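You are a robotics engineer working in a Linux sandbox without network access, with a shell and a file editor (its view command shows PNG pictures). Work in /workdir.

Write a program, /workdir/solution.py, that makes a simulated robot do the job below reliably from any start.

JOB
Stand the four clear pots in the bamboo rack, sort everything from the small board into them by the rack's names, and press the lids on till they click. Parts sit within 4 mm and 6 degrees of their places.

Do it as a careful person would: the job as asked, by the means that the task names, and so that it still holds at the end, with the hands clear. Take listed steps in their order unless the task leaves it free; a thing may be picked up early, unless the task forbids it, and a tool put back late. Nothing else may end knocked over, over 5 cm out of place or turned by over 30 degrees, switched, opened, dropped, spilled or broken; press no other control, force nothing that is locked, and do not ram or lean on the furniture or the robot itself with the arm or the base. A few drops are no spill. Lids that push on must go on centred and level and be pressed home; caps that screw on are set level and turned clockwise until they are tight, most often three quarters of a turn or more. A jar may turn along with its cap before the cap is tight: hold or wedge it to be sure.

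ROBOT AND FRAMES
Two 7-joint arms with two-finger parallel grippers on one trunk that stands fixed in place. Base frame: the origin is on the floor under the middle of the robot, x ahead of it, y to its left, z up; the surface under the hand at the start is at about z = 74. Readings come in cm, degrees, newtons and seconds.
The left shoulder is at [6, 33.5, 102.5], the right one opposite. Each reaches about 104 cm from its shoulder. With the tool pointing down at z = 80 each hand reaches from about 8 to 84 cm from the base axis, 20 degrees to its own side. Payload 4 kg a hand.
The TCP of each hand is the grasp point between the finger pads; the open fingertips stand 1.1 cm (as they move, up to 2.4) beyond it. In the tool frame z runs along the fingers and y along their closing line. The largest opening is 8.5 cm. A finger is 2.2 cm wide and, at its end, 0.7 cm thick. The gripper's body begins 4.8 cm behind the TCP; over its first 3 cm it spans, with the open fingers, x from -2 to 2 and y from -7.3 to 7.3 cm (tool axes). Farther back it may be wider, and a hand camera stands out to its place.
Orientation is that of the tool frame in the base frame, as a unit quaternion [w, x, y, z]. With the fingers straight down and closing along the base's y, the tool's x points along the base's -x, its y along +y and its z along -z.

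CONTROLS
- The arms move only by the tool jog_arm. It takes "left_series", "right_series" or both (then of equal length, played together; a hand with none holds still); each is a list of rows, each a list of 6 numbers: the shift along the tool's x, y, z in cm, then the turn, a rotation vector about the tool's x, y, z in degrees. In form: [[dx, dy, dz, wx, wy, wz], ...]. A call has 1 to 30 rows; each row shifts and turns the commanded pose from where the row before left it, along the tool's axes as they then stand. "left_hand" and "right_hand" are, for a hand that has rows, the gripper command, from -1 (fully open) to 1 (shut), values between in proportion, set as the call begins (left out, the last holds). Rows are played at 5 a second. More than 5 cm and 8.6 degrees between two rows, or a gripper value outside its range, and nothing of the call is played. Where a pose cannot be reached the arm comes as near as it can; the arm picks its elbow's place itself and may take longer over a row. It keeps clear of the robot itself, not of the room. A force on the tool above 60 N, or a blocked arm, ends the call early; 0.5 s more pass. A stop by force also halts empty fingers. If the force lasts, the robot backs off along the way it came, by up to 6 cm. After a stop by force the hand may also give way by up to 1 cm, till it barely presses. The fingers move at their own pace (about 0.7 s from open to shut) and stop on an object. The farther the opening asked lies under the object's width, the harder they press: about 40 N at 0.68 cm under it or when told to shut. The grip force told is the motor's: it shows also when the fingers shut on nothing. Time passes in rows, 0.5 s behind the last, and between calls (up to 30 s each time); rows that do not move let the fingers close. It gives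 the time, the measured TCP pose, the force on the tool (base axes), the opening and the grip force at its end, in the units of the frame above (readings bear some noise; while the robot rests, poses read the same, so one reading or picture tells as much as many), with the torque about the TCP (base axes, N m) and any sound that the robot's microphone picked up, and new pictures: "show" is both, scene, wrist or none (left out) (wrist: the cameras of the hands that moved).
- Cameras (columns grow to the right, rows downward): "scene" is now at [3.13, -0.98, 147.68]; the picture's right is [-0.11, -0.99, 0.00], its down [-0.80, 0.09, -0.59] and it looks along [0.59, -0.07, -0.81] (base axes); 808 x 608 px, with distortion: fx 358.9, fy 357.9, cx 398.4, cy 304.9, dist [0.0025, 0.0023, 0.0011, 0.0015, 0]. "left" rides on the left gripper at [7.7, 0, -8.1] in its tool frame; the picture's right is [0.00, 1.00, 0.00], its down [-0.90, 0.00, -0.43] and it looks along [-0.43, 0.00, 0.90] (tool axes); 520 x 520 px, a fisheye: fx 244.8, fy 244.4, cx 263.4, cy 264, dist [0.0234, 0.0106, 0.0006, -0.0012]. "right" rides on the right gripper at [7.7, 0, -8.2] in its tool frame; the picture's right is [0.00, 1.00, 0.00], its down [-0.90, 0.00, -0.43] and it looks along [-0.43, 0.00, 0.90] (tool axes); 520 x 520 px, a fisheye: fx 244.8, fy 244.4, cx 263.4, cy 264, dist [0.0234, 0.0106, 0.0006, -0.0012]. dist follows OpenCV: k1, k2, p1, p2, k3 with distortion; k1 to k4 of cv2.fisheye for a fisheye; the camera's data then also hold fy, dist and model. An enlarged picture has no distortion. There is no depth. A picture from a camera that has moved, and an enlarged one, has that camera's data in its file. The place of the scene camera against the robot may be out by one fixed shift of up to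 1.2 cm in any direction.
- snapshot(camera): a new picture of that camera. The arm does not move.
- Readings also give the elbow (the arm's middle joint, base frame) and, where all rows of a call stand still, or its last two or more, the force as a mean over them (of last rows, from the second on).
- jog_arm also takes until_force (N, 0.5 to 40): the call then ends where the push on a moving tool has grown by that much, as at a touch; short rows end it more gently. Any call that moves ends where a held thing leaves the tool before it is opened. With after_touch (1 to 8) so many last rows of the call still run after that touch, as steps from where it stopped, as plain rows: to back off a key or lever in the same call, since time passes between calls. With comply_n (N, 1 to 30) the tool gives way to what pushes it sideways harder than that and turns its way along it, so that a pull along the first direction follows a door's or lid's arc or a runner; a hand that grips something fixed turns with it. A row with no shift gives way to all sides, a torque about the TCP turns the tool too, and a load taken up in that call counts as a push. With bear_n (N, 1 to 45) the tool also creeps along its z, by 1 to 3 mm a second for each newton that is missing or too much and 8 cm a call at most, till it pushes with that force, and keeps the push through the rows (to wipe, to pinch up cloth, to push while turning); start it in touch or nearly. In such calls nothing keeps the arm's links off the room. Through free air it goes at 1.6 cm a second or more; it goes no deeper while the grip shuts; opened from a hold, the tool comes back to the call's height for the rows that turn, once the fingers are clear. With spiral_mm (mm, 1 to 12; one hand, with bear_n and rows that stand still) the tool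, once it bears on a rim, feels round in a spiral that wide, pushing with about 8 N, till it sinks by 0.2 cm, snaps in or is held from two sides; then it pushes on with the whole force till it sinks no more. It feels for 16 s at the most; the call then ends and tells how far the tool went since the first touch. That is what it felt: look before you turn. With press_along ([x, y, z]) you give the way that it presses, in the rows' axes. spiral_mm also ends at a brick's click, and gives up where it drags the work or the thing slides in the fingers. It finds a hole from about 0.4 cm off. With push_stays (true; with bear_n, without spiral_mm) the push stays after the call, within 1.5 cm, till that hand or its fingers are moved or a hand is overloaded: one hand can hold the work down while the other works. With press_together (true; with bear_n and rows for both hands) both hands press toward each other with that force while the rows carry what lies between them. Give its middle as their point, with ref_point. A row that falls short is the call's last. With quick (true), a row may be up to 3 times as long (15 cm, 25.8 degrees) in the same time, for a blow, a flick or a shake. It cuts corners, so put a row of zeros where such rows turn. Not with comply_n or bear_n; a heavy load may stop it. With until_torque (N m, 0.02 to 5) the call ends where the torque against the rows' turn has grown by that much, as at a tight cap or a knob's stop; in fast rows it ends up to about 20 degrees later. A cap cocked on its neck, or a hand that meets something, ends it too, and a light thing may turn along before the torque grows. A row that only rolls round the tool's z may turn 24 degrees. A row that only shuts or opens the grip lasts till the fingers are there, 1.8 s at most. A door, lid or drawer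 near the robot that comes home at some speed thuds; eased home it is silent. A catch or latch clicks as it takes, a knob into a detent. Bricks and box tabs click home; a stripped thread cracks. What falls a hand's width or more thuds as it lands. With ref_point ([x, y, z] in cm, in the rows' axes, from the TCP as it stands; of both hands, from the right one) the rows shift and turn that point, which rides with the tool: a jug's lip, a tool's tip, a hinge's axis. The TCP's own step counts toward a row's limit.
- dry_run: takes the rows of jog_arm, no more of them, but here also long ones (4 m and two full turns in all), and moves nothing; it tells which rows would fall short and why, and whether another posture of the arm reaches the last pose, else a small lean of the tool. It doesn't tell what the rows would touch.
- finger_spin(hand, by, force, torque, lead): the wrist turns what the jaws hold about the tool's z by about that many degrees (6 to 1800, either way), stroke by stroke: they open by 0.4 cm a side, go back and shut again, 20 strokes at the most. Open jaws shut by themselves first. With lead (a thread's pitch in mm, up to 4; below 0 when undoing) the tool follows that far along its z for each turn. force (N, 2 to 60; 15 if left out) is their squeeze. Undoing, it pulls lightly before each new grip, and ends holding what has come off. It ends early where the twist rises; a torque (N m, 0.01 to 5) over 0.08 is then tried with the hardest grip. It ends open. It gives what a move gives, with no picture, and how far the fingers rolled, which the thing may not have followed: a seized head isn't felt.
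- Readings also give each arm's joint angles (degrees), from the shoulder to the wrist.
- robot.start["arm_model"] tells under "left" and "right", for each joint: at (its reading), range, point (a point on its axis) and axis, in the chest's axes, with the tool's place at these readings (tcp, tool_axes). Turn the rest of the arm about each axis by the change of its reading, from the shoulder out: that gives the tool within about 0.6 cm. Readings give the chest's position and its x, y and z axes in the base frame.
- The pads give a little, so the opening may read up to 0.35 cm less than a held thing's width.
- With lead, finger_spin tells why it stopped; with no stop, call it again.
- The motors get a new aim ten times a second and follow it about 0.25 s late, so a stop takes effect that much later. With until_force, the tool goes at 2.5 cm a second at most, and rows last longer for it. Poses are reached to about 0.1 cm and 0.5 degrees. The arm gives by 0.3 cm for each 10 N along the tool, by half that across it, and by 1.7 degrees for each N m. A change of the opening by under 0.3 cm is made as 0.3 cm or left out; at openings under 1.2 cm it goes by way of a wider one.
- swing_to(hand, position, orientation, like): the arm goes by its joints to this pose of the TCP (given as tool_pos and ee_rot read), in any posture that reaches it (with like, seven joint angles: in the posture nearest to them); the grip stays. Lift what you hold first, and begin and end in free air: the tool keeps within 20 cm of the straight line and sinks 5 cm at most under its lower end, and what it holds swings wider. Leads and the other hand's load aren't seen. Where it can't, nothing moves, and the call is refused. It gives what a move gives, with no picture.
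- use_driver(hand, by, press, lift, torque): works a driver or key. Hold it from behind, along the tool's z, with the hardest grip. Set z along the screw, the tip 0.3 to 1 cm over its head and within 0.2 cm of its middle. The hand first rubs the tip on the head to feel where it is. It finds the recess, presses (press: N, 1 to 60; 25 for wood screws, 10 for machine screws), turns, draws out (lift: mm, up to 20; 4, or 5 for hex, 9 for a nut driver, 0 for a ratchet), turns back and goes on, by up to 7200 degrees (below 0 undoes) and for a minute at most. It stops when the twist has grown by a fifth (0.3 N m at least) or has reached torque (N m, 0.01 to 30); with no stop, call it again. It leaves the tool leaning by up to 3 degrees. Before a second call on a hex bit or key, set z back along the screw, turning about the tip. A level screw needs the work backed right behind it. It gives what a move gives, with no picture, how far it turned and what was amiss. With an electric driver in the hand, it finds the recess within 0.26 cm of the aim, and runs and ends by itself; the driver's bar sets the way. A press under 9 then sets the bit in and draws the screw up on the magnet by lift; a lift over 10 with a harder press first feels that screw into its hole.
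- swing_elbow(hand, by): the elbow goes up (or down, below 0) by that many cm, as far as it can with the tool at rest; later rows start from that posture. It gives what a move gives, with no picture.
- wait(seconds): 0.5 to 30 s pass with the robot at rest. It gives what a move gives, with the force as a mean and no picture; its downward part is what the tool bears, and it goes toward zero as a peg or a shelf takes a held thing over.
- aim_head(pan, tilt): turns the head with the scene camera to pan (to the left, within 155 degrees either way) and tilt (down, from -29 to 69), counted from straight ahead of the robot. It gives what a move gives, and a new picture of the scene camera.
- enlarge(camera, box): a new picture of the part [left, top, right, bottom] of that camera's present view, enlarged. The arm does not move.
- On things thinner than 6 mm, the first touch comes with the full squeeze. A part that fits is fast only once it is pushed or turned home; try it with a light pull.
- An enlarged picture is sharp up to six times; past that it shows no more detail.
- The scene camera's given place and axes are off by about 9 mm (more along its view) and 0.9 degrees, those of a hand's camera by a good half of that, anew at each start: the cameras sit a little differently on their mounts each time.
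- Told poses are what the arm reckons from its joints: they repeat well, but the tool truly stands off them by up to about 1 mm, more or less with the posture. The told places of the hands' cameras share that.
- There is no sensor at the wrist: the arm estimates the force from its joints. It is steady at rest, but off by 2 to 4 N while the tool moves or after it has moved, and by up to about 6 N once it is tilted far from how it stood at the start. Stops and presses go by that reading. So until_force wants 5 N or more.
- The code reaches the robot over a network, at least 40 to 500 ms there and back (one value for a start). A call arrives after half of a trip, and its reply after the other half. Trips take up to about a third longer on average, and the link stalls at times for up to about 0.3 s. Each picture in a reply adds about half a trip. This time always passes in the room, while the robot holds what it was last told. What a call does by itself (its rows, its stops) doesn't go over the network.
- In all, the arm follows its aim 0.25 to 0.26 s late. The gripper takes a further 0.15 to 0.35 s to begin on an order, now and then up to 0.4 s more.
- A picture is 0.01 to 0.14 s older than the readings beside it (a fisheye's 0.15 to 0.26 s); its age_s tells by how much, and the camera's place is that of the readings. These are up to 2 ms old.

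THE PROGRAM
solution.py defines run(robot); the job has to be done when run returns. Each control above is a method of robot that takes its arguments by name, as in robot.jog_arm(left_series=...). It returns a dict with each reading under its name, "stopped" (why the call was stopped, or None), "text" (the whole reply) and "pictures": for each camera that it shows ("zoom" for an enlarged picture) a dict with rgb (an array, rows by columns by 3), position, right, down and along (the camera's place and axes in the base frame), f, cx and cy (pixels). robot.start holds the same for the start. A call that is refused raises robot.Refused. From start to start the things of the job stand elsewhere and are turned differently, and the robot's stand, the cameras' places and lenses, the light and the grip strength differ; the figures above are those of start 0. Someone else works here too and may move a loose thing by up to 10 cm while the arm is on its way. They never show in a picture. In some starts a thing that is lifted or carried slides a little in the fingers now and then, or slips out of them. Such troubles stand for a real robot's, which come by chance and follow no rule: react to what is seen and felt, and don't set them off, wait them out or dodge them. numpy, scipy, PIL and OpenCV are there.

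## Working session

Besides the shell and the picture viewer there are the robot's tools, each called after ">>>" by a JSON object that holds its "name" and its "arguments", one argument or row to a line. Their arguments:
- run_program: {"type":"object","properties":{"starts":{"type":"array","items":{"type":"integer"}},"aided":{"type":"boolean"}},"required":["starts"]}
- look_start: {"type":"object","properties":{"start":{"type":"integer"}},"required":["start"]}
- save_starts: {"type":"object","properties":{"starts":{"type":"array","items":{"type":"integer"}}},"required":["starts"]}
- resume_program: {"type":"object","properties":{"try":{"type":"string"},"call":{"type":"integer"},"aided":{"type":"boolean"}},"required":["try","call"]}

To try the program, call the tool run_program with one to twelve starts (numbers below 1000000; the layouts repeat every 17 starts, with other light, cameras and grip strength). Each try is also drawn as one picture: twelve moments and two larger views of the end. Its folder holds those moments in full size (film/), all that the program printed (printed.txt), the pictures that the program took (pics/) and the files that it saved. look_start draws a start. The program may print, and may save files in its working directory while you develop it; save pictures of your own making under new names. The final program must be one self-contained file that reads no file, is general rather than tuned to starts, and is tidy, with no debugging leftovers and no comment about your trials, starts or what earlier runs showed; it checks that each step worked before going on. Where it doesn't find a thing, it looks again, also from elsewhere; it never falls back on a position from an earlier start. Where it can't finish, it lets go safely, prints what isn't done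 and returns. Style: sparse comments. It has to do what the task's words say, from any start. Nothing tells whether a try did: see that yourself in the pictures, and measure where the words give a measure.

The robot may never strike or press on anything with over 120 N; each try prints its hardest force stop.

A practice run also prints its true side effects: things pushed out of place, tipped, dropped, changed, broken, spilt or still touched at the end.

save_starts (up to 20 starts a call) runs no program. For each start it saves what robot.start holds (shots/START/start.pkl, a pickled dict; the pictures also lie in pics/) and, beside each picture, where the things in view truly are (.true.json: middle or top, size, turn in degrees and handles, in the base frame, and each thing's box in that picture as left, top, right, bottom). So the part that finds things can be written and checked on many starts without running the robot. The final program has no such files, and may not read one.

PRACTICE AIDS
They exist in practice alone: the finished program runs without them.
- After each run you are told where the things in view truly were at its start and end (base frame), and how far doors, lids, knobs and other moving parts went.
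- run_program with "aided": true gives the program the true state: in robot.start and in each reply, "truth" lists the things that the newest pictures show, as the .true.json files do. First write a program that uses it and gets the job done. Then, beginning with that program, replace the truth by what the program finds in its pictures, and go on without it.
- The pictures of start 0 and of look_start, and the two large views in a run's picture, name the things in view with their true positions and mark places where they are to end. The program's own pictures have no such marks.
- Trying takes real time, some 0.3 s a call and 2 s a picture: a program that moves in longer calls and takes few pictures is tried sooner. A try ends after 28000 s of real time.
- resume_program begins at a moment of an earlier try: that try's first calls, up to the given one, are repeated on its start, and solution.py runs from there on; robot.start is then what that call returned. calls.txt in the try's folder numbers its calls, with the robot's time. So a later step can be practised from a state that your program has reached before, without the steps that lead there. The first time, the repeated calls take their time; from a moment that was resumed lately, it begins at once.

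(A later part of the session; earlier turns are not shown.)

```bash
cd /workdir/dev; wc -l parts/*.py; cat parts/10_head.py parts/20_camera.py parts/30_fit.py
```

```text
  178 parts/10_head.py
  160 parts/20_camera.py
  176 parts/30_fit.py
  204 parts/40_find.py
  147 parts/50_world.py
  203 parts/60_arm.py
  196 parts/70_plan.py
  134 parts/75_eyes.py
  288 parts/80_job.py
 1686 total
"""Stand four pots in the rack, sort the vegetables into them by name, and press the lids on.

Lengths are in cm and angles in degrees, in the robot's base frame unless said otherwise.
"""
from collections import Counter
from contextlib import suppress
from dataclasses import dataclass, field, replace
from itertools import product

import cv2
import numpy as np
from numpy.linalg import norm
from scipy import ndimage, optimize

DEBUG = False
HANDS = ("left", "right")
SIDE = {"left": 1, "right": -1}
UP = np.array([0.0, 0.0, 1.0])
FINGERS_DOWN = np.diag([-1.0, 1.0, -1.0])
FULL_OPENING = 8.5
STILL = [0.0] * 6
WRIST, LINK_RADIUS, JOINT_MARGIN = 31.0, 6.8, 15.0
HOME = {"left": ((50, 46, 112), 50, [-25, 21, -12, 68, 4, 92, 143]),
        "right": ((54, -34, 113), -45, [12, 24, 23, 62, -9, 96, 143])}
WAY_HOME = {"left": (50, 44, 112), "right": (50, -22, 110)}
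WIDE_BERTH = 0.8
TRIES = 4
HOVER = 7.0
FISHEYE_EDGE = 1.15
TABLE_GUESS = 74.0
WORK_AREA = (26.0, 98.0), (-62.0, 54.0)

RACK_HALF, RACK_HEIGHT = (21.0, 6.6), 2.0
WELL_ALONG, WELL_BACK = (-15.3, -5.1, 5.1, 15.3), 1.1
WELLS = range(len(WELL_ALONG))
WELL_RADIUS, WELL_BEVEL, WELL_FLOOR = 4.42, 0.2, 0.6
STRIP_HALF, STRIP_MIDDLE = (20.45, 1.03), -5.07
BOARD_HALF, BOARD_HEIGHT = (10.7, 9.7), 1.4
RIM_RADIUS, RIM_HEIGHT, RIM_THICKNESS = 4.37, 5.3, 0.3
FOOT_RADIUS, POT_FLOOR = 4.2, 0.4
LID_RADIUS, LID_THICKNESS, PLUG_DEPTH = 4.7, 0.35, 0.6
KNOB_RADIUS, KNOB_TOP = 1.2, 2.7
SHEET_HALF, SHEET_HEIGHT, SHEET_LEAN, SHEET_DEPTH = 21.0, 30.0, 15.0, 22.0

WANTED = {"onion": 3, "jalapeno": 2, "thyme": 1, "scallion": 1}
EXPECTED = {"pot": len(WELLS), "lid": len(WELLS), **WANTED}
HALF_SIZE = {"onion": (1.65, 1.65, 1.6), "jalapeno": (3.0, 1.0, 1.0),
             "thyme": (3.3, 1.2, 0.9), "scallion": (2.7, 1.55, 1.05)}


class Setback(Exception):
    """A step did not work out; look again and choose anew."""


# ---------------------------------------------------------------- geometry

def unit(v):
    return v / np.maximum(norm(v, axis=-1, keepdims=True), 1e-9)


def turn(rotation_vector):
    return cv2.Rodrigues(np.radians(np.asarray(rotation_vector, float)))[0]


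def turn_vector(rotation):
    return np.degrees(cv2.Rodrigues(np.ascontiguousarray(rotation))[0].ravel())


def about_z(angle):
    return turn([0, 0, angle])


def heading(angle):
    return np.array([np.cos(np.radians(angle)), np.sin(np.radians(angle)), 0.0])


def bearing(v):
    return np.degrees(np.arctan2(v[1], v[0]))


def wrap(angle, span=360):
    return (angle + span / 2) % span - span / 2


def angle_between(a, b):
    return np.degrees(np.arccos(np.clip(unit(a) @ unit(b), -1, 1)))


def align(a, b):
    """The smallest rotation that takes direction a to direction b."""
    return turn(unit(np.cross(a, b)) * angle_between(a, b))


def at_height(p, z):
    return np.array([p[0], p[1], z])


def flat_distance(a, b):
    return float(norm(np.asarray(a)[:2] - np.asarray(b)[:2]))


def ring(count):
    a = np.linspace(0, 2 * np.pi, count, endpoint=False)
    return np.c_[np.cos(a), np.sin(a), np.zeros(count)]


@dataclass
class Pose:
    p: np.ndarray
    R: np.ndarray = field(default_factory=lambda: np.eye(3))

    def __matmul__(self, other):
        if isinstance(other, Pose):
            return Pose(self.p + self.R @ other.p, self.R @ other.R)
        return self.p + np.asarray(other, float) @ self.R.T

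    def inverse(self):
        return Pose(-self.R.T @ self.p, self.R.T)

    def shifted(self, by):
        return Pose(self.p + by, self.R)

    def raised_to(self, z):
        return Pose(at_height(self.p, max(z, self.p[2])), self.R)

    def nudged(self, x):
        """Shifted by x[:3] and turned by x[3:], both in the outer frame."""
        return Pose(self.p + x[:3], turn(x[3:6]) @ self.R)

    @property
    def axis(self):
        return self.R[:, 2]

    @property
    def tilt(self):
        return angle_between(self.axis, UP)


def hand_turn(yaw, roll=0, pitch=0):
    """Fingers down, then leant: pitch is about the closing line, roll tilts that line."""
    return about_z(yaw) @ turn([roll, pitch, 0]) @ FINGERS_DOWN


def yaw_and_lean(R):
    upright = align(R[:, 2], -UP) @ R
    yaw = bearing(-upright[:, 0])
    return yaw, turn_vector(about_z(-yaw) @ R @ FINGERS_DOWN)[:2]


def to_quaternion(R):
    v = np.radians(turn_vector(R))
    return [float(np.cos(norm(v) / 2))] + (unit(v) * np.sin(norm(v) / 2)).tolist()


def from_quaternion(q):
    v = np.array(q[1:], float)
    return turn(unit(v) * np.degrees(2 * np.arctan2(norm(v), q[0])))


@dataclass(eq=False)
class Thing:
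    """Origins: a pot's rim, a lid's seating face, the top of the rack or board, a piece's middle."""
    kind: str
    pose: Pose
    parts: tuple = ()

    @property
    def p(self):
        return self.pose.p


def near(thing, other):
    return thing.kind == other.kind and flat_distance(thing.p, other.p) < (1.8 if thing.kind in WANTED else 4.0)


def fingertip(width):
    """How far the fingertips stand beyond the TCP at this opening."""
    return np.sqrt(5.75 ** 2 - (3.7 - (FULL_OPENING - width) / 2) ** 2) - 3.3


# ---------------------------------------------------------------- pictures

@dataclass
class Mount:
    """What is learnt about one camera: how it really sits, and its colour cast."""
    error: np.ndarray = field(default_factory=lambda: np.zeros(6))
    gain: np.ndarray = None


class View:
    """A picture with its geometry. Colours are scaled so that the table reads about (1, 1, 1)."""

    def __init__(self, picture, mount, table, tool=None):
        self.mount, self.tool = mount, tool
        self.told = Pose(np.array(picture["position"], float),
                         np.array([picture[name] for name in ("right", "down", "along")], float).T)
        self.focal = np.array([picture["f"], picture.get("fy", picture["f"])], float)
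        self.centre = np.array([picture["cx"], picture["cy"]], float)
        self.fisheye = picture.get("model") == "fisheye"
        self.dist = picture.get("dist")
        self.rgb = np.asarray(picture["rgb"], np.float32)
        self.valid = np.float32(picture.get("covered", np.ones(self.rgb.shape[:2])))
        if self.fisheye:
            pixels = np.indices(self.valid.shape)[::-1].transpose(1, 2, 0)
            self.valid[norm((pixels - self.centre) / self.focal, axis=2) > FISHEYE_EDGE] = 0
        if mount.gain is None:
            mount.gain = 1 / commonest_colour(self.sample(Chart(WORK_AREA, table, 1.0).points))
        burnt = picture.get("burnt", self.rgb[..., 0] > 248)
        self.rgb = self.rgb * mount.gain
        red, green, blue = np.moveaxis(self.rgb, -1, 0)
        red[burnt] = np.maximum(red, 1.4 * green - 0.4 * np.minimum(blue, green))[burnt]

    @property
    def pose(self):
        return self.told @ Pose(self.mount.error[:3], turn(self.mount.error[3:]))

    def bend(self, angle):
        return angle * (1 + sum(k * angle ** (2 * i + 2) for i, k in enumerate(self.dist)))

    def project(self, points):
        local = self.pose.inverse() @ points
        flat, depth = local[..., :2], local[..., 2:]
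        if self.fisheye:
            off_axis = np.maximum(norm(flat, axis=-1, keepdims=True), 1e-9)
            angle = np.minimum(np.arctan2(off_axis, depth), 1.6)
            return self.centre + self.focal * flat / off_axis * self.bend(angle)
        return self.centre + self.focal * flat / np.maximum(depth, 1e-3)

    def rays(self, pixels):
        flat = (np.asarray(pixels, float) - self.centre) / self.focal
        depth = np.ones(flat.shape[:-1] + (1,))
        if self.fisheye:
            angle = bent = np.maximum(norm(flat, axis=-1, keepdims=True), 1e-9)
            for _ in range(4):
                angle = angle * bent / self.bend(angle)
            flat, depth = flat / bent * np.sin(angle), np.cos(angle)
        return unit(np.concatenate([flat, depth], axis=-1)) @ self.pose.R.T

    def lookup(self, image, pixels):
        grid = pixels.astype(np.float32).reshape(-1, pixels.shape[-2], 2)
        values = cv2.remap(image, grid[..., 0], grid[..., 1], cv2.INTER_LINEAR)
        return values.reshape(pixels.shape[:-1] + image.shape[2:])

    def sample(self, points):
        return self.lookup(self.rgb, self.project(points))

    def shows(self, points):
        return self.lookup(self.valid, self.project(points)) > 0.99

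    def onto(self, points, z):
        """Where the lines of sight through the points meet the level z."""
        eye = self.pose.p
        points = np.asarray(points, float)
        return eye + (points - eye) * (z - eye[2]) / (points[..., 2:] - eye[2])

    def blank(self, points):
        outline = cv2.convexHull(self.project(points).round().astype(np.int32))
        cv2.fillConvexPoly(self.valid, outline, 0.0)

    def hide_gripper(self, width):
        """Ignore the part of a hand camera's picture that its own gripper fills."""
        inner, tip = width / 2, fingertip(width)
        finger = (-0.2, -0.3), (1.1, -0.3), (1.7, 0.7), (1.9, 4), (-0.2, 4)
        for side in (1, -1):
            self.blank(self.tool @ [(x, side * (inner + y), tip - z) for x in (-1.3, 1.3) for y, z in finger])
            self.blank(self.tool @ list(product([0], (side * inner, side * 9, side * 20), (-0.6, -8))))
        self.blank(self.tool @ list(product([0], (-8, 0, 8), (-3.6, -8))))


class Chart:
    """A level grid of points; rows run along x and columns along y."""

    def __init__(self, area, z, step):
        (x0, x1), (y0, y1) = area
        x, y = np.meshgrid(np.arange(x0, x1, step), np.arange(y0, y1, step), indexing="ij")
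        self.points = np.dstack([x, y, np.full_like(x, z)])
        self.step, self.z = step, z

    def at(self, row, column):
        return self.points[0, 0] + self.step * np.stack([row, column, np.zeros_like(row)], axis=-1)

    def cells(self, length):
        return max(1, round(length / self.step))


def around(p, reach):
    return (p[0] - reach, p[0] + reach), (p[1] - reach, p[1] + reach)


def stitch(tiles):
    """One evenly exposed picture from enlarged ones that share their camera's place."""
    f = tiles[0]["f"]
    corners = np.array([(np.array(corner) - [t["cx"], t["cy"]]) * f / t["f"] for t in tiles
                        for corner in ((0, 0), t["rgb"].shape[1::-1])])
    origin = corners.min(axis=0)
    width, height = np.ptp(corners, axis=0).astype(int)
    canvas, burnt = np.zeros((height, width, 3), np.float32), np.zeros((height, width), bool)
    for t in tiles:
        scale = f / t["f"]
        placing = np.c_[scale * np.eye(2), -origin - scale * np.array([t["cx"], t["cy"]])]
        layer = cv2.warpAffine(np.dstack([t["rgb"], np.ones(t["rgb"].shape[:2])]), placing, (width, height))
        rgb, covered = layer[..., :3], layer[..., 3] > 0.99
        shared = covered & (canvas.min(axis=2) > 30) & (rgb.min(axis=2) > 30)
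        exposure = np.median(canvas[shared] / rgb[shared], axis=0) if shared.any() else 1.0
        canvas[covered], burnt[covered] = rgb[covered] * exposure, rgb[covered, 0] > 248
    return dict(tiles[0], rgb=canvas, burnt=burnt, covered=canvas.any(axis=2), cx=-origin[0], cy=-origin[1])


def commonest_colour(rgb):
    colours = rgb[rgb.min(axis=-1) > 20]
    traits = np.log(colours) @ np.array([[1, 0, 0], [-1, -1, 0.15], [0, 1, 0]])
    trials = traits[::max(1, len(traits) // 300)]
    near = norm(trials[:, None] - traits, axis=2) < 0.04
    return np.median(colours[near[near.sum(axis=1).argmax()]], axis=0).astype(np.float32)


def blur(image, sigma):
    return cv2.GaussianBlur(image.astype(np.float32), (0, 0), sigma)


def disc(radius):
    return cv2.getStructuringElement(cv2.MORPH_ELLIPSE, (2 * radius + 1,) * 2)


def tidy(mask, close, cut):
    mask = cv2.morphologyEx(mask.astype(np.uint8), cv2.MORPH_CLOSE, disc(close))
    return cv2.morphologyEx(mask, cv2.MORPH_OPEN, disc(cut)) > 0


def blobs(mask):
    labels, count = ndimage.label(mask)
    return [labels == i + 1 for i in range(count)]


def peaks(score, least, spacing):
    rows, columns = np.nonzero((score >= least) & (score == ndimage.maximum_filter(score, 2 * spacing + 1)))
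    order = np.argsort(-score[rows, columns])
    return list(zip(rows[order], columns[order]))


# ---------------------------------------------------------------- fitting outlines to pictures

RIDGE, ANY_STEP = "ridge", "any step"
TRACE_STEP = 0.04


def rectangle(half, spacing):
    points, outward = [], []
    for axis, side in product((0, 1), (1, -1)):
        for t in np.linspace(0.5 - half[1 - axis], half[1 - axis] - 0.5, max(4, int(2 * half[1 - axis] / spacing))):
            outward.append(side * np.eye(3)[axis])
            points.append(outward[-1] * half[axis] + t * np.eye(3)[1 - axis])
    return np.array(points), np.array(outward)


def outlines(thing, eye):
    """Edges in a thing's own frame: points, outward and upward directions, and the change of colour outward."""
    def silhouette(points, outward, bottom, top):
        near = np.sum((eye - points) * outward, axis=1) > 0
        return points + np.where(near, bottom, top)[:, None] * UP, outward, UP

    kind = thing.kind
    if thing.parts:
        return outlines(Thing(kind, thing.pose), eye) + [(points + part.p, *rest) for part in thing.parts
                                                        for points, *rest in outlines(part, eye - part.p)]
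    if kind == "pot":
        return [(RIM_RADIUS * ring(90), ring(90), UP, RIDGE)]
    if kind == "foot":
        return [(FOOT_RADIUS * ring(90), ring(90), UP, (-0.2, 0, -1.6))]
    if kind == "well":
        return [(WELL_RADIUS * ring(48), ring(48), UP, (0.3, 0.3, 0))]
    if kind == "lid":
        return [(*silhouette(LID_RADIUS * ring(90), ring(90), 0, LID_THICKNESS), (0.7, -0.7, 0))]
    if kind == "board":
        return [(*silhouette(*rectangle(BOARD_HALF, 0.8), -BOARD_HEIGHT, 0), (-0.4, 0, 0.4))]
    if kind == "rack":
        strip, outward = rectangle(STRIP_HALF, 0.8)
        return [(strip + [0, STRIP_MIDDLE, 0], outward, UP, (0, 0, -0.4)),
                (*silhouette(*rectangle(RACK_HALF, 1.2), -RACK_HEIGHT, 0), (-0.4, 0, 0.4))]
    outward = ring(48) @ align(UP, eye).T
    return [(HALF_SIZE[kind][0] * outward, outward, unit(eye), ANY_STEP)]


def contrast(rgb, look):
    """How strongly the sought edge shows at each place of profiles that run across it."""
    level = ndimage.uniform_filter1d(rgb.mean(axis=2), 15, axis=1) + 0.1
    if look == RIDGE:
        smooth = ndimage.gaussian_filter1d(rgb, 1.5, axis=1)
        before, after = (np.maximum(smooth - np.roll(smooth, shift, axis=1), 0) for shift in (7, -7))
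        return np.sqrt(before * after).max(axis=2) / level
    slope = 5 * ndimage.gaussian_filter1d(rgb, 2, axis=1, order=1)
    return (norm(slope, axis=2) / 2 if look == ANY_STEP else slope @ np.array(look)) / level


class Trace:
    """The edges that a picture shows near a thing's outline, measured square to the lines of sight."""

    def __init__(self, view, thing, reach):
        eye, pose = view.pose.p, thing.pose
        self.offsets = TRACE_STEP * np.arange(-int(reach / TRACE_STEP) - 10, int(reach / TRACE_STEP) + 11)
        parts = []
        for local, outward, up, look in outlines(thing, pose.inverse() @ eye):
            points, tangent = pose @ local, np.cross(up, outward) @ pose.R.T
            across = unit(np.cross(tangent, eye - points))
            across *= np.sign(np.sum(across * (outward @ pose.R.T), axis=1))[:, None]
            grid = points[:, None] + self.offsets[:, None] * across[:, None]
            rgb = sum(view.sample(grid + t * tangent[:, None]) for t in (-0.1, 0, 0.1)) / 3
            shown = ndimage.minimum_filter1d(view.shows(grid), 15, axis=1, mode="constant")
            parts.append((local, across, contrast(rgb, look) * shown, shown[:, len(self.offsets) // 2]))
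        self.local, self.across, strength, self.shown = map(np.concatenate, zip(*parts))
        self.points = pose @ self.local
        self.grain = 0.02 + 0.4 * norm(self.points - eye, axis=1) / view.focal[0]
        before, after = np.roll(strength, 1, axis=1), np.roll(strength, -1, axis=1)
        peak = (strength > 0.03) & (strength > before) & (strength >= after) & (before != 0) & (after != 0)
        self.index, place = np.nonzero(peak)
        self.offset = self.offsets[place] + TRACE_STEP / 2 * (after - before)[peak] / (2 * strength - before - after)[peak]
        self.weight = np.tanh(strength[peak] / 0.15)
        self.support = np.zeros_like(strength)
        self.support[peak] = self.weight
        self.support = ndimage.grey_dilation(self.support, structure=-0.05 * np.arange(-4, 5)[None] ** 2)

    def score(self, shifts):
        place = np.clip(np.round((shifts - self.offsets[0]) / TRACE_STEP), 0, len(self.offsets) - 1).astype(int)
        return self.support[np.arange(len(self.points)), place].sum(axis=-1)

    def close(self, shifts=0.0):
        """Weights of the edges that lie on the outline, once it is shifted so."""
        miss = (self.offset - (shifts + np.zeros(len(self.points)))[self.index]) / self.grain[self.index]
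        return self.weight * np.clip(1 - (miss / 3) ** 2, 0, 1) ** 2


@dataclass
class Fit:
    pose: Pose
    support: float
    shown: float
    spread: np.ndarray


def fit(view, thing, slack, about=None):
    """Move a thing onto its outline in the picture. slack: how far it may be off, along and round about's axes."""
    slack = np.array(slack, float)
    about = about or Pose(thing.p)
    random, x, pose = np.random.default_rng(0), np.zeros(6), thing.pose
    size = norm(outlines(thing, UP)[0][0], axis=1).max()
    wide = min(2.0, 2 * (slack[:2].max() + slack[2] / 4 + np.radians(slack[3:].max()) * size))
    for reach in (wide, 0.4, 0.2):
        trace = Trace(view, replace(thing, pose=pose), reach)
        if len(trace.index) < 8:
            return Fit(thing.pose, 0.0, 0.0, slack)
        moves = np.c_[trace.across @ about.R, np.radians(np.cross(trace.points - about.p, trace.across) @ about.R)] * slack
        rows, wanted = moves[trace.index], trace.offset + (moves @ x)[trace.index]
        here = moves @ x
        if reach > 0.2:
            picks = random.choice(len(rows), (1500, max(3, np.count_nonzero(slack))), p=trace.weight / trace.weight.sum())
            a, b = rows[picks] / 0.06, wanted[picks, None] / 0.06
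            trials = np.vstack([x, np.linalg.solve(a.mT @ a + np.eye(6), a.mT @ b)[..., 0]])
            x = trials[np.argmax(trace.score(trials @ moves.T - here) - 0.4 * np.sum(trials ** 2, axis=1))]
        for _ in range(5):
            weighted = rows.T * trace.close(moves @ x - here) / trace.grain[trace.index] ** 2 / 4
            information = weighted @ rows + np.eye(6)
            x = np.linalg.solve(information, weighted @ wanted)
        pose = about @ Pose(x[:3] * slack[:3], turn(x[3:] * slack[3:])) @ about.inverse() @ thing.pose
    support = trace.score(moves @ x - here) / max(trace.shown.sum(), 0.25 * len(trace.shown))
    return Fit(pose, support, trace.shown.mean(), slack * np.sqrt(np.diag(np.linalg.inv(information))))


def fit_freely(view, thing, across, depth, tilt):
    """Fit with slack across the line of sight, and along it as a share of the distance."""
    sight = view.pose.p - thing.p
    return fit(view, thing, (across, across, depth * norm(sight), tilt, tilt, tilt), Pose(thing.p, align(UP, sight)))


def sliding(cm, degrees=0.0):
    return cm, cm, 0, 0, 0, degrees


def calibrate(views, things, mounts):
    """Find the cameras' mounting errors from several views of the same things. Returns the things' change of height."""
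    def place(x):
        for mount, error in zip(mounts.values(), x[1:].reshape(-1, 6)):
            mount.error = error
        return [t.pose.nudged(np.r_[d[:2], x[0], 0, 0, d[5]]) for t, d in zip(things, x[1:].reshape(-1, 6)[len(mounts):])]

    def misses(x):
        poses, cameras = place(x), {id(view): view.pose.inverse() for view in views}
        return np.concatenate([np.sum(planes * (cameras[id(view)] @ poses[i] @ local), axis=1)
                               for view, i, local, planes in sightings] + [x / prior])

    prior = np.concatenate([[0.15]] + [np.repeat((0.9, 0.7) if name == "scene" else 0.4, (3, 3) if name == "scene" else 6)
                                       for name in mounts] + [np.full(6 * len(things), 3.0)])
    x = np.concatenate([[0.0]] + [mount.error for mount in mounts.values()] + [np.zeros(6 * len(things))])
    for slack in (1.0, 0.2):
        sightings = []
        for view, (i, pose) in product(views, enumerate(place(x))):
            seen = fit(view, replace(things[i], pose=pose), (slack, slack, slack / 2, slack / 2, slack / 2, slack))
            if seen.support > 0.4 and seen.shown > 0.4:
                trace = Trace(view, replace(things[i], pose=seen.pose), 0.2)
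                weight = trace.close()
                index, offset = trace.index[weight > 0.1], trace.offset[weight > 0.1]
                sight = unit(trace.points[index] + offset[:, None] * trace.across[index] - view.pose.p)
                planes = trace.across[index] - sight * np.sum(sight * trace.across[index], axis=1)[:, None]
                scale = np.sqrt(weight[weight > 0.1]) / trace.grain[index] / 2
                sightings.append((view, i, trace.local[index], planes @ view.pose.R * scale[:, None]))
        slopes = optimize.approx_fprime(x, misses, 1e-4)
        for spread in (np.inf, np.inf, 8, 4, 2, 1, 1):
            miss = misses(x)
            trust = 1 / np.sqrt(1 + (miss / spread) ** 2)
            trust[-len(x):] = 1
            x = x - np.linalg.lstsq(slopes * trust[:, None], miss * trust)[0]
    quality = np.median(np.abs(misses(x)))
    for thing, pose in zip(things, place(x)):
        thing.pose = pose
    return x[0], quality, len(sightings)
```

```bash
cd /workdir/dev; cat parts/40_find.py parts/50_world.py
```

```text
# ---------------------------------------------------------------- finding things

SURE = {"pot": 0.55, "lid": 0.5, "onion": 0.58, "rack": 0.4}


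class Colours:
    """Which materials the colours could be."""

    def __init__(self, rgb):
        red, self.light, blue = np.moveaxis(np.log(np.maximum(rgb, 0) + 0.04), -1, 0)
        self.red, self.blue = red, blue = red - self.light, blue - self.light
        self.wood = (red > 0.09) & (blue < -0.38)
        self.teal = (red < -0.35) & (blue > np.minimum(red + 0.1, -0.6))
        self.leaf = (red < 0.03 - 0.04 * (blue + 0.45)) & (blue < -0.42) & ~self.teal
        self.paper = (self.light + 2 * (red - blue) > 0.3) & (blue > -0.33) & (red > -0.05)
        self.skin = (blue < -0.12) & (blue > -0.85) & (red > -0.1) & (red < np.minimum(0.05 - 0.3 * blue, 0.19))


def box(half_u, half_v, u0=0.0, v0=0.0):
    return lambda u, v: (np.abs(u - u0) < half_u) & (np.abs(v - v0) < half_v)


def frame(half_u, half_v, width, v0=0.0):
    return lambda u, v: box(half_u + width, half_v + width)(u, v - v0) & ~box(half_u, half_v)(u, v - v0)


def band(inner, outer):
    return lambda u, v: (np.hypot(u, v) >= inner) & (np.hypot(u, v) < outer)


def matches(chart, layers, reach, least, spacing, yaws=(0,)):
    """Poses, best first, where the weighted means of (image, shape, weight) layers add up to enough."""
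    x, y = chart.step * np.mgrid[-chart.cells(reach):chart.cells(reach) + 1, -chart.cells(reach):chart.cells(reach) + 1]
    scores = np.zeros((len(yaws),) + chart.points.shape[:2], np.float32)
    for score, yaw in zip(scores, yaws):
        c, s, _ = heading(yaw)
        for image, shape, weight in layers:
            kernel = shape(c * x + s * y, c * y - s * x).astype(np.float32)
            score += cv2.filter2D(image.astype(np.float32), -1, weight * kernel / kernel.sum(), borderType=cv2.BORDER_CONSTANT)
    best, found = scores.max(axis=0), []
    for row, column in peaks(best, least, chart.cells(spacing / 2)):
        pose = Pose(chart.points[row, column], about_z(yaws[scores[:, row, column].argmax()]))
        if all(flat_distance(pose.p, other.p) > spacing for other in found):
            found.append(pose)
    return found


def find_table(view, z):
    """The part of the work area that is table top, which is bluer than floor and wall."""
    chart = Chart(WORK_AREA, z, 0.25)
    blue = np.where(view.shows(chart.points), Colours(blur(view.sample(chart.points), 1)).blue, -0.3)
    edges = []
    for profile in np.percentile(blue, 85, axis=1), np.percentile(blue[chart.cells(20):], 85, axis=0):
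        rise = (profile[4:] - profile[:-4])[:chart.cells(24)] * (profile[4:][:chart.cells(24)] > -0.1)
        edges.append(rise.argmax() + 2 if rise.max() > 0.035 else 0)
    near, right, _ = chart.points[tuple(edges)]
    return (near, WORK_AREA[0][1]), (right, WORK_AREA[1][1])


def find_sheets(view, area, z):
    """Instruction sheets that stand on the table, each by the middle of its bottom edge."""
    chart = Chart(area, z, 0.4)
    colours = Colours(blur(view.sample(chart.points), 0.5))
    warmth = np.where(colours.wood, 0, colours.red - colours.blue)
    warmer, lighter = (ndimage.correlate1d(image, [-1, 0, 0, 0, 1], axis=0) for image in (warmth, colours.light))
    edge = np.clip(warmer / 0.07, -1, 1) * (lighter > 0) * view.shows(chart.points)
    paper = np.clip(warmth / 0.1, 0, 1)
    layers = [(edge, box(SHEET_HALF, 0.6), 1), (paper, box(SHEET_HALF, 1, v0=1.2), 2), (paper, box(SHEET_HALF + 2, 1, v0=1.2), -2)]
    return [Thing("sheet", pose) for pose in matches(chart, layers, 24, 0.45, 36, np.arange(-116, -63, 1.0))]


def read_labels(view, rack):
    """The name in front of each well, by likeness to the names written out."""
    v, u = np.mgrid[0.85:-0.85:-0.05, -4.7:4.7:0.05]
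    likeness = []
    for along in WELL_ALONG:
        light = view.sample(rack.pose @ np.dstack([u + along, v + STRIP_MIDDLE, 0 * u])).mean(axis=2)
        ink = 1 - light / blur(cv2.dilate(light, disc(12)), 8)
        likeness.append([max(cv2.matchTemplate(ink, written(name, width), cv2.TM_CCOEFF_NORMED).max()
                             for width in np.arange(0.9, 1.2, 0.02)) for name in WANTED])
    wells, names = optimize.linear_sum_assignment(likeness, maximize=True)
    return {list(WANTED)[name]: int(well) for well, name in zip(wells, names)}


def written(name, letter_width):
    page = np.zeros((200, 1000), np.uint8)
    cv2.putText(page, name.upper(), (20, 150), cv2.FONT_HERSHEY_SIMPLEX, 4, 255, 12)
    x, y, width, height = cv2.boundingRect(page)
    size = min(176, int(20 * letter_width * len(name))), 24
    word = cv2.resize(page[y:y + height, x:x + width], size, interpolation=cv2.INTER_AREA)
    return blur(np.pad(word, ((2, 2), ((180 - size[0]) // 2,) * 2)), 2)


def find_rack(view, area, z, known):
    chart = Chart(area, z + RACK_HEIGHT, 0.5)
    colours = Colours(blur(view.sample(chart.points), 0.5))
    layers = [(colours.paper, box(*STRIP_HALF, v0=STRIP_MIDDLE), 0.4), (colours.wood, frame(*STRIP_HALF, 1, STRIP_MIDDLE), 0.7),
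              (colours.wood, box(*RACK_HALF), 0.2), (colours.wood, frame(*RACK_HALF, 1.5), -0.3)]
    guesses = matches(chart, layers, 24, 0.3, 8, range(-180, 1, 2))[:4]
    guesses += [Pose(at_height(known.p, chart.z), known.pose.R)] if known else []
    fits = [fit(view, Thing("rack", pose), sliding(0.7, 2)) for pose in guesses]
    if DEBUG: print([(f.pose.p[:2].round(), round(float(f.support), 2), round(float(f.shown), 2)) for f in fits])
    best = max(fits, key=lambda seen: seen.support * seen.shown, default=None)
    return best.pose if best and best.support > SURE["rack"] else None


def find_board(view, area, z):
    chart = Chart(area, z + BOARD_HEIGHT, 0.5)
    wood = Colours(blur(view.sample(chart.points), 0.5)).wood
    layers = [(wood, box(*BOARD_HALF), 1), (wood, frame(*BOARD_HALF, 1.5), -1)]
    fits = [fit(view, Thing("board", pose), sliding(0.5, 2)) for pose in matches(chart, layers, 17, 0.55, 30, range(-90, 90, 3))]
    return next((Thing("board", seen.pose) for seen in fits if seen.support > 0.3), None)


def find_pots(view, area, z):
    chart = Chart(area, z + RIM_HEIGHT + WELL_FLOOR / 2, 0.12)
    rgb = blur(view.sample(chart.points), 0.7)
    ridge = np.tanh(cv2.morphologyEx(rgb, cv2.MORPH_TOPHAT, disc(3)).max(axis=2) / (rgb.mean(axis=2) + 0.1) / 0.15)
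    layers = [(ridge, band(RIM_RADIUS - 0.2, RIM_RADIUS + 0.2), 1), (ridge, band(RIM_RADIUS - 1, RIM_RADIUS + 1), -1)]
    return confirmed(view, "pot", matches(chart, layers, 5.5, 0.1, 6)[:8])


def find_lids(view, area, z):
    guesses = []
    for height in PLUG_DEPTH, 3.5, WELL_FLOOR + RIM_HEIGHT + 0.5:
        chart = Chart(area, z + height, 0.25)
        teal = Colours(blur(view.sample(chart.points), 0.7)).teal
        layers = [(teal, band(0, LID_RADIUS - 0.2), 1), (teal, band(LID_RADIUS, LID_RADIUS + 1), -0.5)]
        guesses += matches(chart, layers, 6, 0.55, 6)
    return confirmed(view, "lid", guesses)


def confirmed(view, kind, guesses):
    """The guesses whose outline shows, moved onto it, clearest first."""
    fits = [fit_freely(view, Thing(kind, pose), *((0.2, 0.03, 0) if kind == "onion" else (0.5, 0.03, 3))) for pose in guesses]
    things = []
    for seen in sorted(fits, key=lambda seen: -seen.support):
        if seen.support > SURE[kind] and seen.shown > 0.35:
            if not any(near(Thing(kind, Pose(view.onto(seen.pose.p, other.p[2]))), other) for other in things):
                things.append(Thing(kind, seen.pose))
                things[-1].support = seen.support, seen.shown
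    return things


def find_pieces(view, area, z):
    greens = find_greens(view, area, z)
    return greens + [onion for onion in find_onions(view, area, z)
                     if not any(covers(green, view.onto(onion.p, green.p[2]), 0.3) for green in greens)]


def find_onions(view, area, z):
    """Round outlines about a pale, yellowish middle."""
    radius = HALF_SIZE["onion"][2]
    chart = Chart(area, z + radius, 0.2)
    skin = blur(Colours(blur(view.sample(chart.points), 0.7)).skin & view.shows(chart.points), 4)
    likely = skin > max(0.6, np.sort(skin, axis=None)[-min(skin.size, 20000)])
    if not likely.any():
        return []
    middles = chart.points[likely][:, None]
    outward = unit(np.cross(view.pose.p - middles, ring(24)))
    inner, outer = (view.sample(middles + (radius + step) * outward) for step in (-0.15, 0.2))
    roundness = np.zeros_like(skin)
    roundness[likely] = np.tanh(norm(inner - outer, axis=2) / (inner.mean(axis=2) + 0.1) / 0.3).mean(axis=1)
    guesses = [Pose(chart.points[cell]) for cell in peaks(roundness * skin, 0.35, chart.cells(0.8))[:16]]
    return confirmed(view, "onion", guesses)


def find_greens(view, area, z):
    """Jalapenos, thyme and scallions, each with its x axis along its length."""
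    coarse = Chart(area, z + 1.0, 0.3)
    leaf = Colours(view.sample(coarse.points)).leaf & view.shows(coarse.points)
    found = []
    for spot in matches(coarse, [(leaf, band(0, 1.2), 1)], 1.5, 0.45, 2):
        if not any(covers(piece, spot.p, 0.4) for piece in found):
            piece = shape_of_green(view, Chart(around(spot.p, 6.5), coarse.z, 0.13), found)
            found += [piece] if piece else []
    return found


def covers(piece, points, margin):
    local = piece.pose.inverse() @ points
    return box(*np.add(HALF_SIZE[piece.kind][:2], margin))(local[..., 0], local[..., 1])


def shape_of_green(view, chart, others):
    colours = Colours(blur(view.sample(chart.points), 0.8))
    free = view.shows(chart.points)
    for other in others:
        free &= ~covers(other, chart.points, 0.2)
    leaf = colours.leaf & free
    middle = leaf & (norm(chart.points - chart.points.mean(axis=(0, 1)), axis=2) < 1.8)
    if middle.sum() < 60:
        return None
    if np.percentile(colours.light[middle], 75) > 0.0:
        kind, white = "scallion", (colours.blue > -0.6) & (colours.light > 0.2) & (colours.red < 0.09) & (colours.blue < -0.06)
        layers = [(leaf, box(1.6, 1.6, -1.1), 1), (white | leaf, box(2.7, 1.6), 1), (leaf, frame(2.7, 1.6, 0.6), -1)]
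    else:
        kind = "jalapeno" if np.median(colours.red[middle]) < -0.2 else "thyme"
        layers = [(leaf, box(2.7, 0.9), 1.5), (leaf, frame(2.9, 1.2, 0.7), -0.7)]
    poses = matches(chart, layers, 4.2, 0.6, 3, range(0, 360 if kind == "scallion" else 180, 5))
    pieces = [Thing(kind, pose) for pose in poses if covers(Thing(kind, pose), chart.points.mean(axis=(0, 1)), 0.5)]
    return pieces[0] if pieces else None


# ---------------------------------------------------------------- what is where

def box_distance(points, middle, half):
    excess = np.abs(points - middle) - half
    return norm(np.maximum(excess, 0), axis=-1) + np.minimum(excess.max(axis=-1), 0)


def distance_to(kind, local):
    """Signed distance from points in a thing's own frame to its surface."""
    x, y, z = np.moveaxis(local, -1, 0)
    profile = np.stack([np.hypot(x, y), z], axis=-1)
    if kind == "pot":
        radius = RIM_RADIUS + np.clip(z / RIM_HEIGHT, -1, 0) * (RIM_RADIUS - FOOT_RADIUS)
        return np.hypot(profile[..., 0] - radius, np.maximum(z, 0)) - RIM_THICKNESS / 2
    if kind == "lid":
        return np.minimum(box_distance(profile, 0, (LID_RADIUS, LID_THICKNESS)), box_distance(profile, 0, (KNOB_RADIUS, KNOB_TOP)))
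    if kind == "board":
        return box_distance(local, (0, 0, -BOARD_HEIGHT), (*BOARD_HALF, BOARD_HEIGHT))
    if kind == "rack":
        from_well = np.hypot(np.abs(x[..., None] - WELL_ALONG).min(axis=-1), y - WELL_BACK)
        hollow = np.minimum(WELL_RADIUS - from_well, z + RACK_HEIGHT - WELL_FLOOR - POT_FLOOR)
        return np.maximum(box_distance(local, (0, 0, -RACK_HEIGHT), (*RACK_HALF, RACK_HEIGHT)), hollow)
    if kind == "sheet":
        c, s, _ = heading(SHEET_LEAN)
        beyond = np.stack([np.abs(x) - SHEET_HALF, np.maximum(z * s - y * c, (y - SHEET_DEPTH) * c + z * s), z - SHEET_HEIGHT])
        return norm(np.maximum(beyond, 0), axis=0) + np.minimum(beyond.max(axis=0), 0) - WIDE_BERTH
    rounding = min(HALF_SIZE[kind])
    return box_distance(local, 0, np.subtract(HALF_SIZE[kind], rounding)) - rounding


def spheres_of(kind):
    """Rows of x, y, z, radius that stand for a carried thing."""
    if kind == "pot":
        rings = [(RIM_RADIUS - 0.2, -0.2), (FOOT_RADIUS - 0.2, 0.4 - RIM_HEIGHT), (FOOT_RADIUS / 2, 0.4 - RIM_HEIGHT)]
        return np.vstack([np.c_[radius * ring(16) + z * UP, np.full(16, 0.4)] for radius, z in rings])
    if kind == "lid":
        return np.vstack([np.c_[radius * ring(16), np.full(16, PLUG_DEPTH)] for radius in (2, LID_RADIUS - PLUG_DEPTH)])
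    length, width, radius = HALF_SIZE[kind]
    return np.unique([(x * (length - radius), y * (width - radius), 0, radius)
                      for x in (-1, -0.5, 0, 0.5, 1) for y in (-1, 1)], axis=0)


def hull_of(kind):
    """Points round what a carried thing hides from a camera; a clear pot hides nothing."""
    if kind == "lid":
        return np.vstack([(LID_RADIUS + 0.15) * ring(36) + z * UP for z in (0, LID_THICKNESS)])
    return 1.1 * np.array(list(product((1, -1), repeat=3))) * HALF_SIZE.get(kind, 0)


def height_of(kind):
    """How far a thing's origin lies above what it stands on."""
    return {"pot": RIM_HEIGHT, "lid": PLUG_DEPTH}.get(kind) or HALF_SIZE[kind][2]


class World:
    def __init__(self):
        self.table, self.area = TABLE_GUESS, WORK_AREA
        self.rack = self.board = None
        self.sheets, self.things = [], []

    def all(self, *kinds):
        return [thing for thing in self.things if thing.kind in kinds]

    def lacks(self, kind):
        return len(self.all(kind)) < EXPECTED[kind]

    def is_new(self, thing):
        return not any(near(thing, other) for other in self.things)

    def seat(self, well, kind="pot"):
        """Where a pot's rim stands in this well, or a lid on that pot."""
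        height = WELL_FLOOR + RIM_HEIGHT + RIM_THICKNESS / 2 * (kind == "lid")
        return at_height(self.rack.pose @ [WELL_ALONG[well], WELL_BACK, 0], self.table + height)

    def well_at(self, p, within):
        return next((well for well in WELLS if flat_distance(p, self.seat(well)) < within), None)

    def well_of(self, thing):
        """The well that a pot stands in, or whose pot holds a piece or bears a lid."""
        if thing.kind in WANTED:
            return self.well_at(thing.p, FOOT_RADIUS)
        upright = thing.pose.tilt < 5 and abs(thing.p[2] - self.seat(0, thing.kind)[2]) < 0.6
        return self.well_at(thing.p, 0.45) if upright else None

    def at(self, well, *kinds):
        return [thing for thing in self.all(*kinds) if well is not None and self.well_of(thing) == well]

    def levels(self):
        return [self.table + z for z in (WELL_FLOOR + POT_FLOOR, RACK_HEIGHT, BOARD_HEIGHT, 0)]

    def ground(self, p):
        floor, rack, board, table = self.levels()
        if self.well_at(p, WELL_RADIUS) is not None:
            return floor
        for thing, half, level in (self.rack, RACK_HALF, rack), (self.board, BOARD_HALF, board):
            if thing and box(*half)(*(thing.pose.inverse() @ p)[:2]):
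                return level
        return table

    def rest(self, view, piece):
        """Slide a piece along its line of sight till it lies on something."""
        length, _, height = HALF_SIZE[piece.kind]
        for level in self.levels():
            p = view.onto(piece.p, level + height)
            if self.ground(p) == level:
                break
        ends = [self.ground(p + side * (length - 0.8) * piece.pose.R[:, 0]) for side in (1, -1)]
        if level == self.table and piece.kind != "onion" and max(ends) > level:
            p = view.onto(p, (level + max(ends)) / 2 + height)
        piece.pose = Pose(p, piece.pose.R)
        return piece

    def filled_rack(self):
        """The rack with what shows uppermost at each well."""
        parts = []
        for well, along in enumerate(WELL_ALONG):
            top = self.at(well, "lid") or self.at(well, "pot")
            parts.append(Thing(top[0].kind, Pose(self.rack.pose.inverse() @ top[0].p)) if top
                         else Thing("well", Pose(np.array([along, WELL_BACK, -WELL_BEVEL]))))
        return replace(self.rack, parts=tuple(parts))

    def move_rack(self, pose):
        for thing in self.things:
            if self.well_at(thing.p, FOOT_RADIUS) is not None:
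                thing.pose = pose @ self.rack.pose.inverse() @ thing.pose
        self.rack = Thing("rack", pose)

    def gaps(self, spheres, without=()):
        """The least gap to the wall and to each thing nearby, for each set of spheres."""
        points, radii = spheres[..., :3], spheres[..., 3]
        gaps = [(points[..., 1] - self.area[1][0] - WIDE_BERTH - radii).min(axis=-1)]
        low = points[..., :2][points[..., 2] - radii < self.table + 12]
        for thing in [self.rack, self.board, *self.sheets, *self.things]:
            if thing is None or thing in without:
                continue
            if thing.kind in ("rack", "board", "sheet") or (np.abs(low - thing.p[:2]).max(axis=1) < 11).any():
                give = 0.6 if thing.kind in WANTED and self.well_of(thing) is not None else 0
                gaps.append((distance_to(thing.kind, thing.pose.inverse() @ points) - radii).min(axis=-1) + give)
        return np.stack(gaps, axis=-1)

    def crowding(self, spheres, without=()):
        """A cost for passing close to things; infinite for touching one."""
        gaps = self.gaps(spheres, without)
        clear = (gaps.min(axis=-1) > 0.1) & ((spheres[..., 2] - spheres[..., 3]).min(axis=-1) > self.table + 0.1)
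        return np.where(clear, 2 * np.sum(np.maximum(1 - gaps / 0.7, 0) ** 2, axis=-1), np.inf)
```

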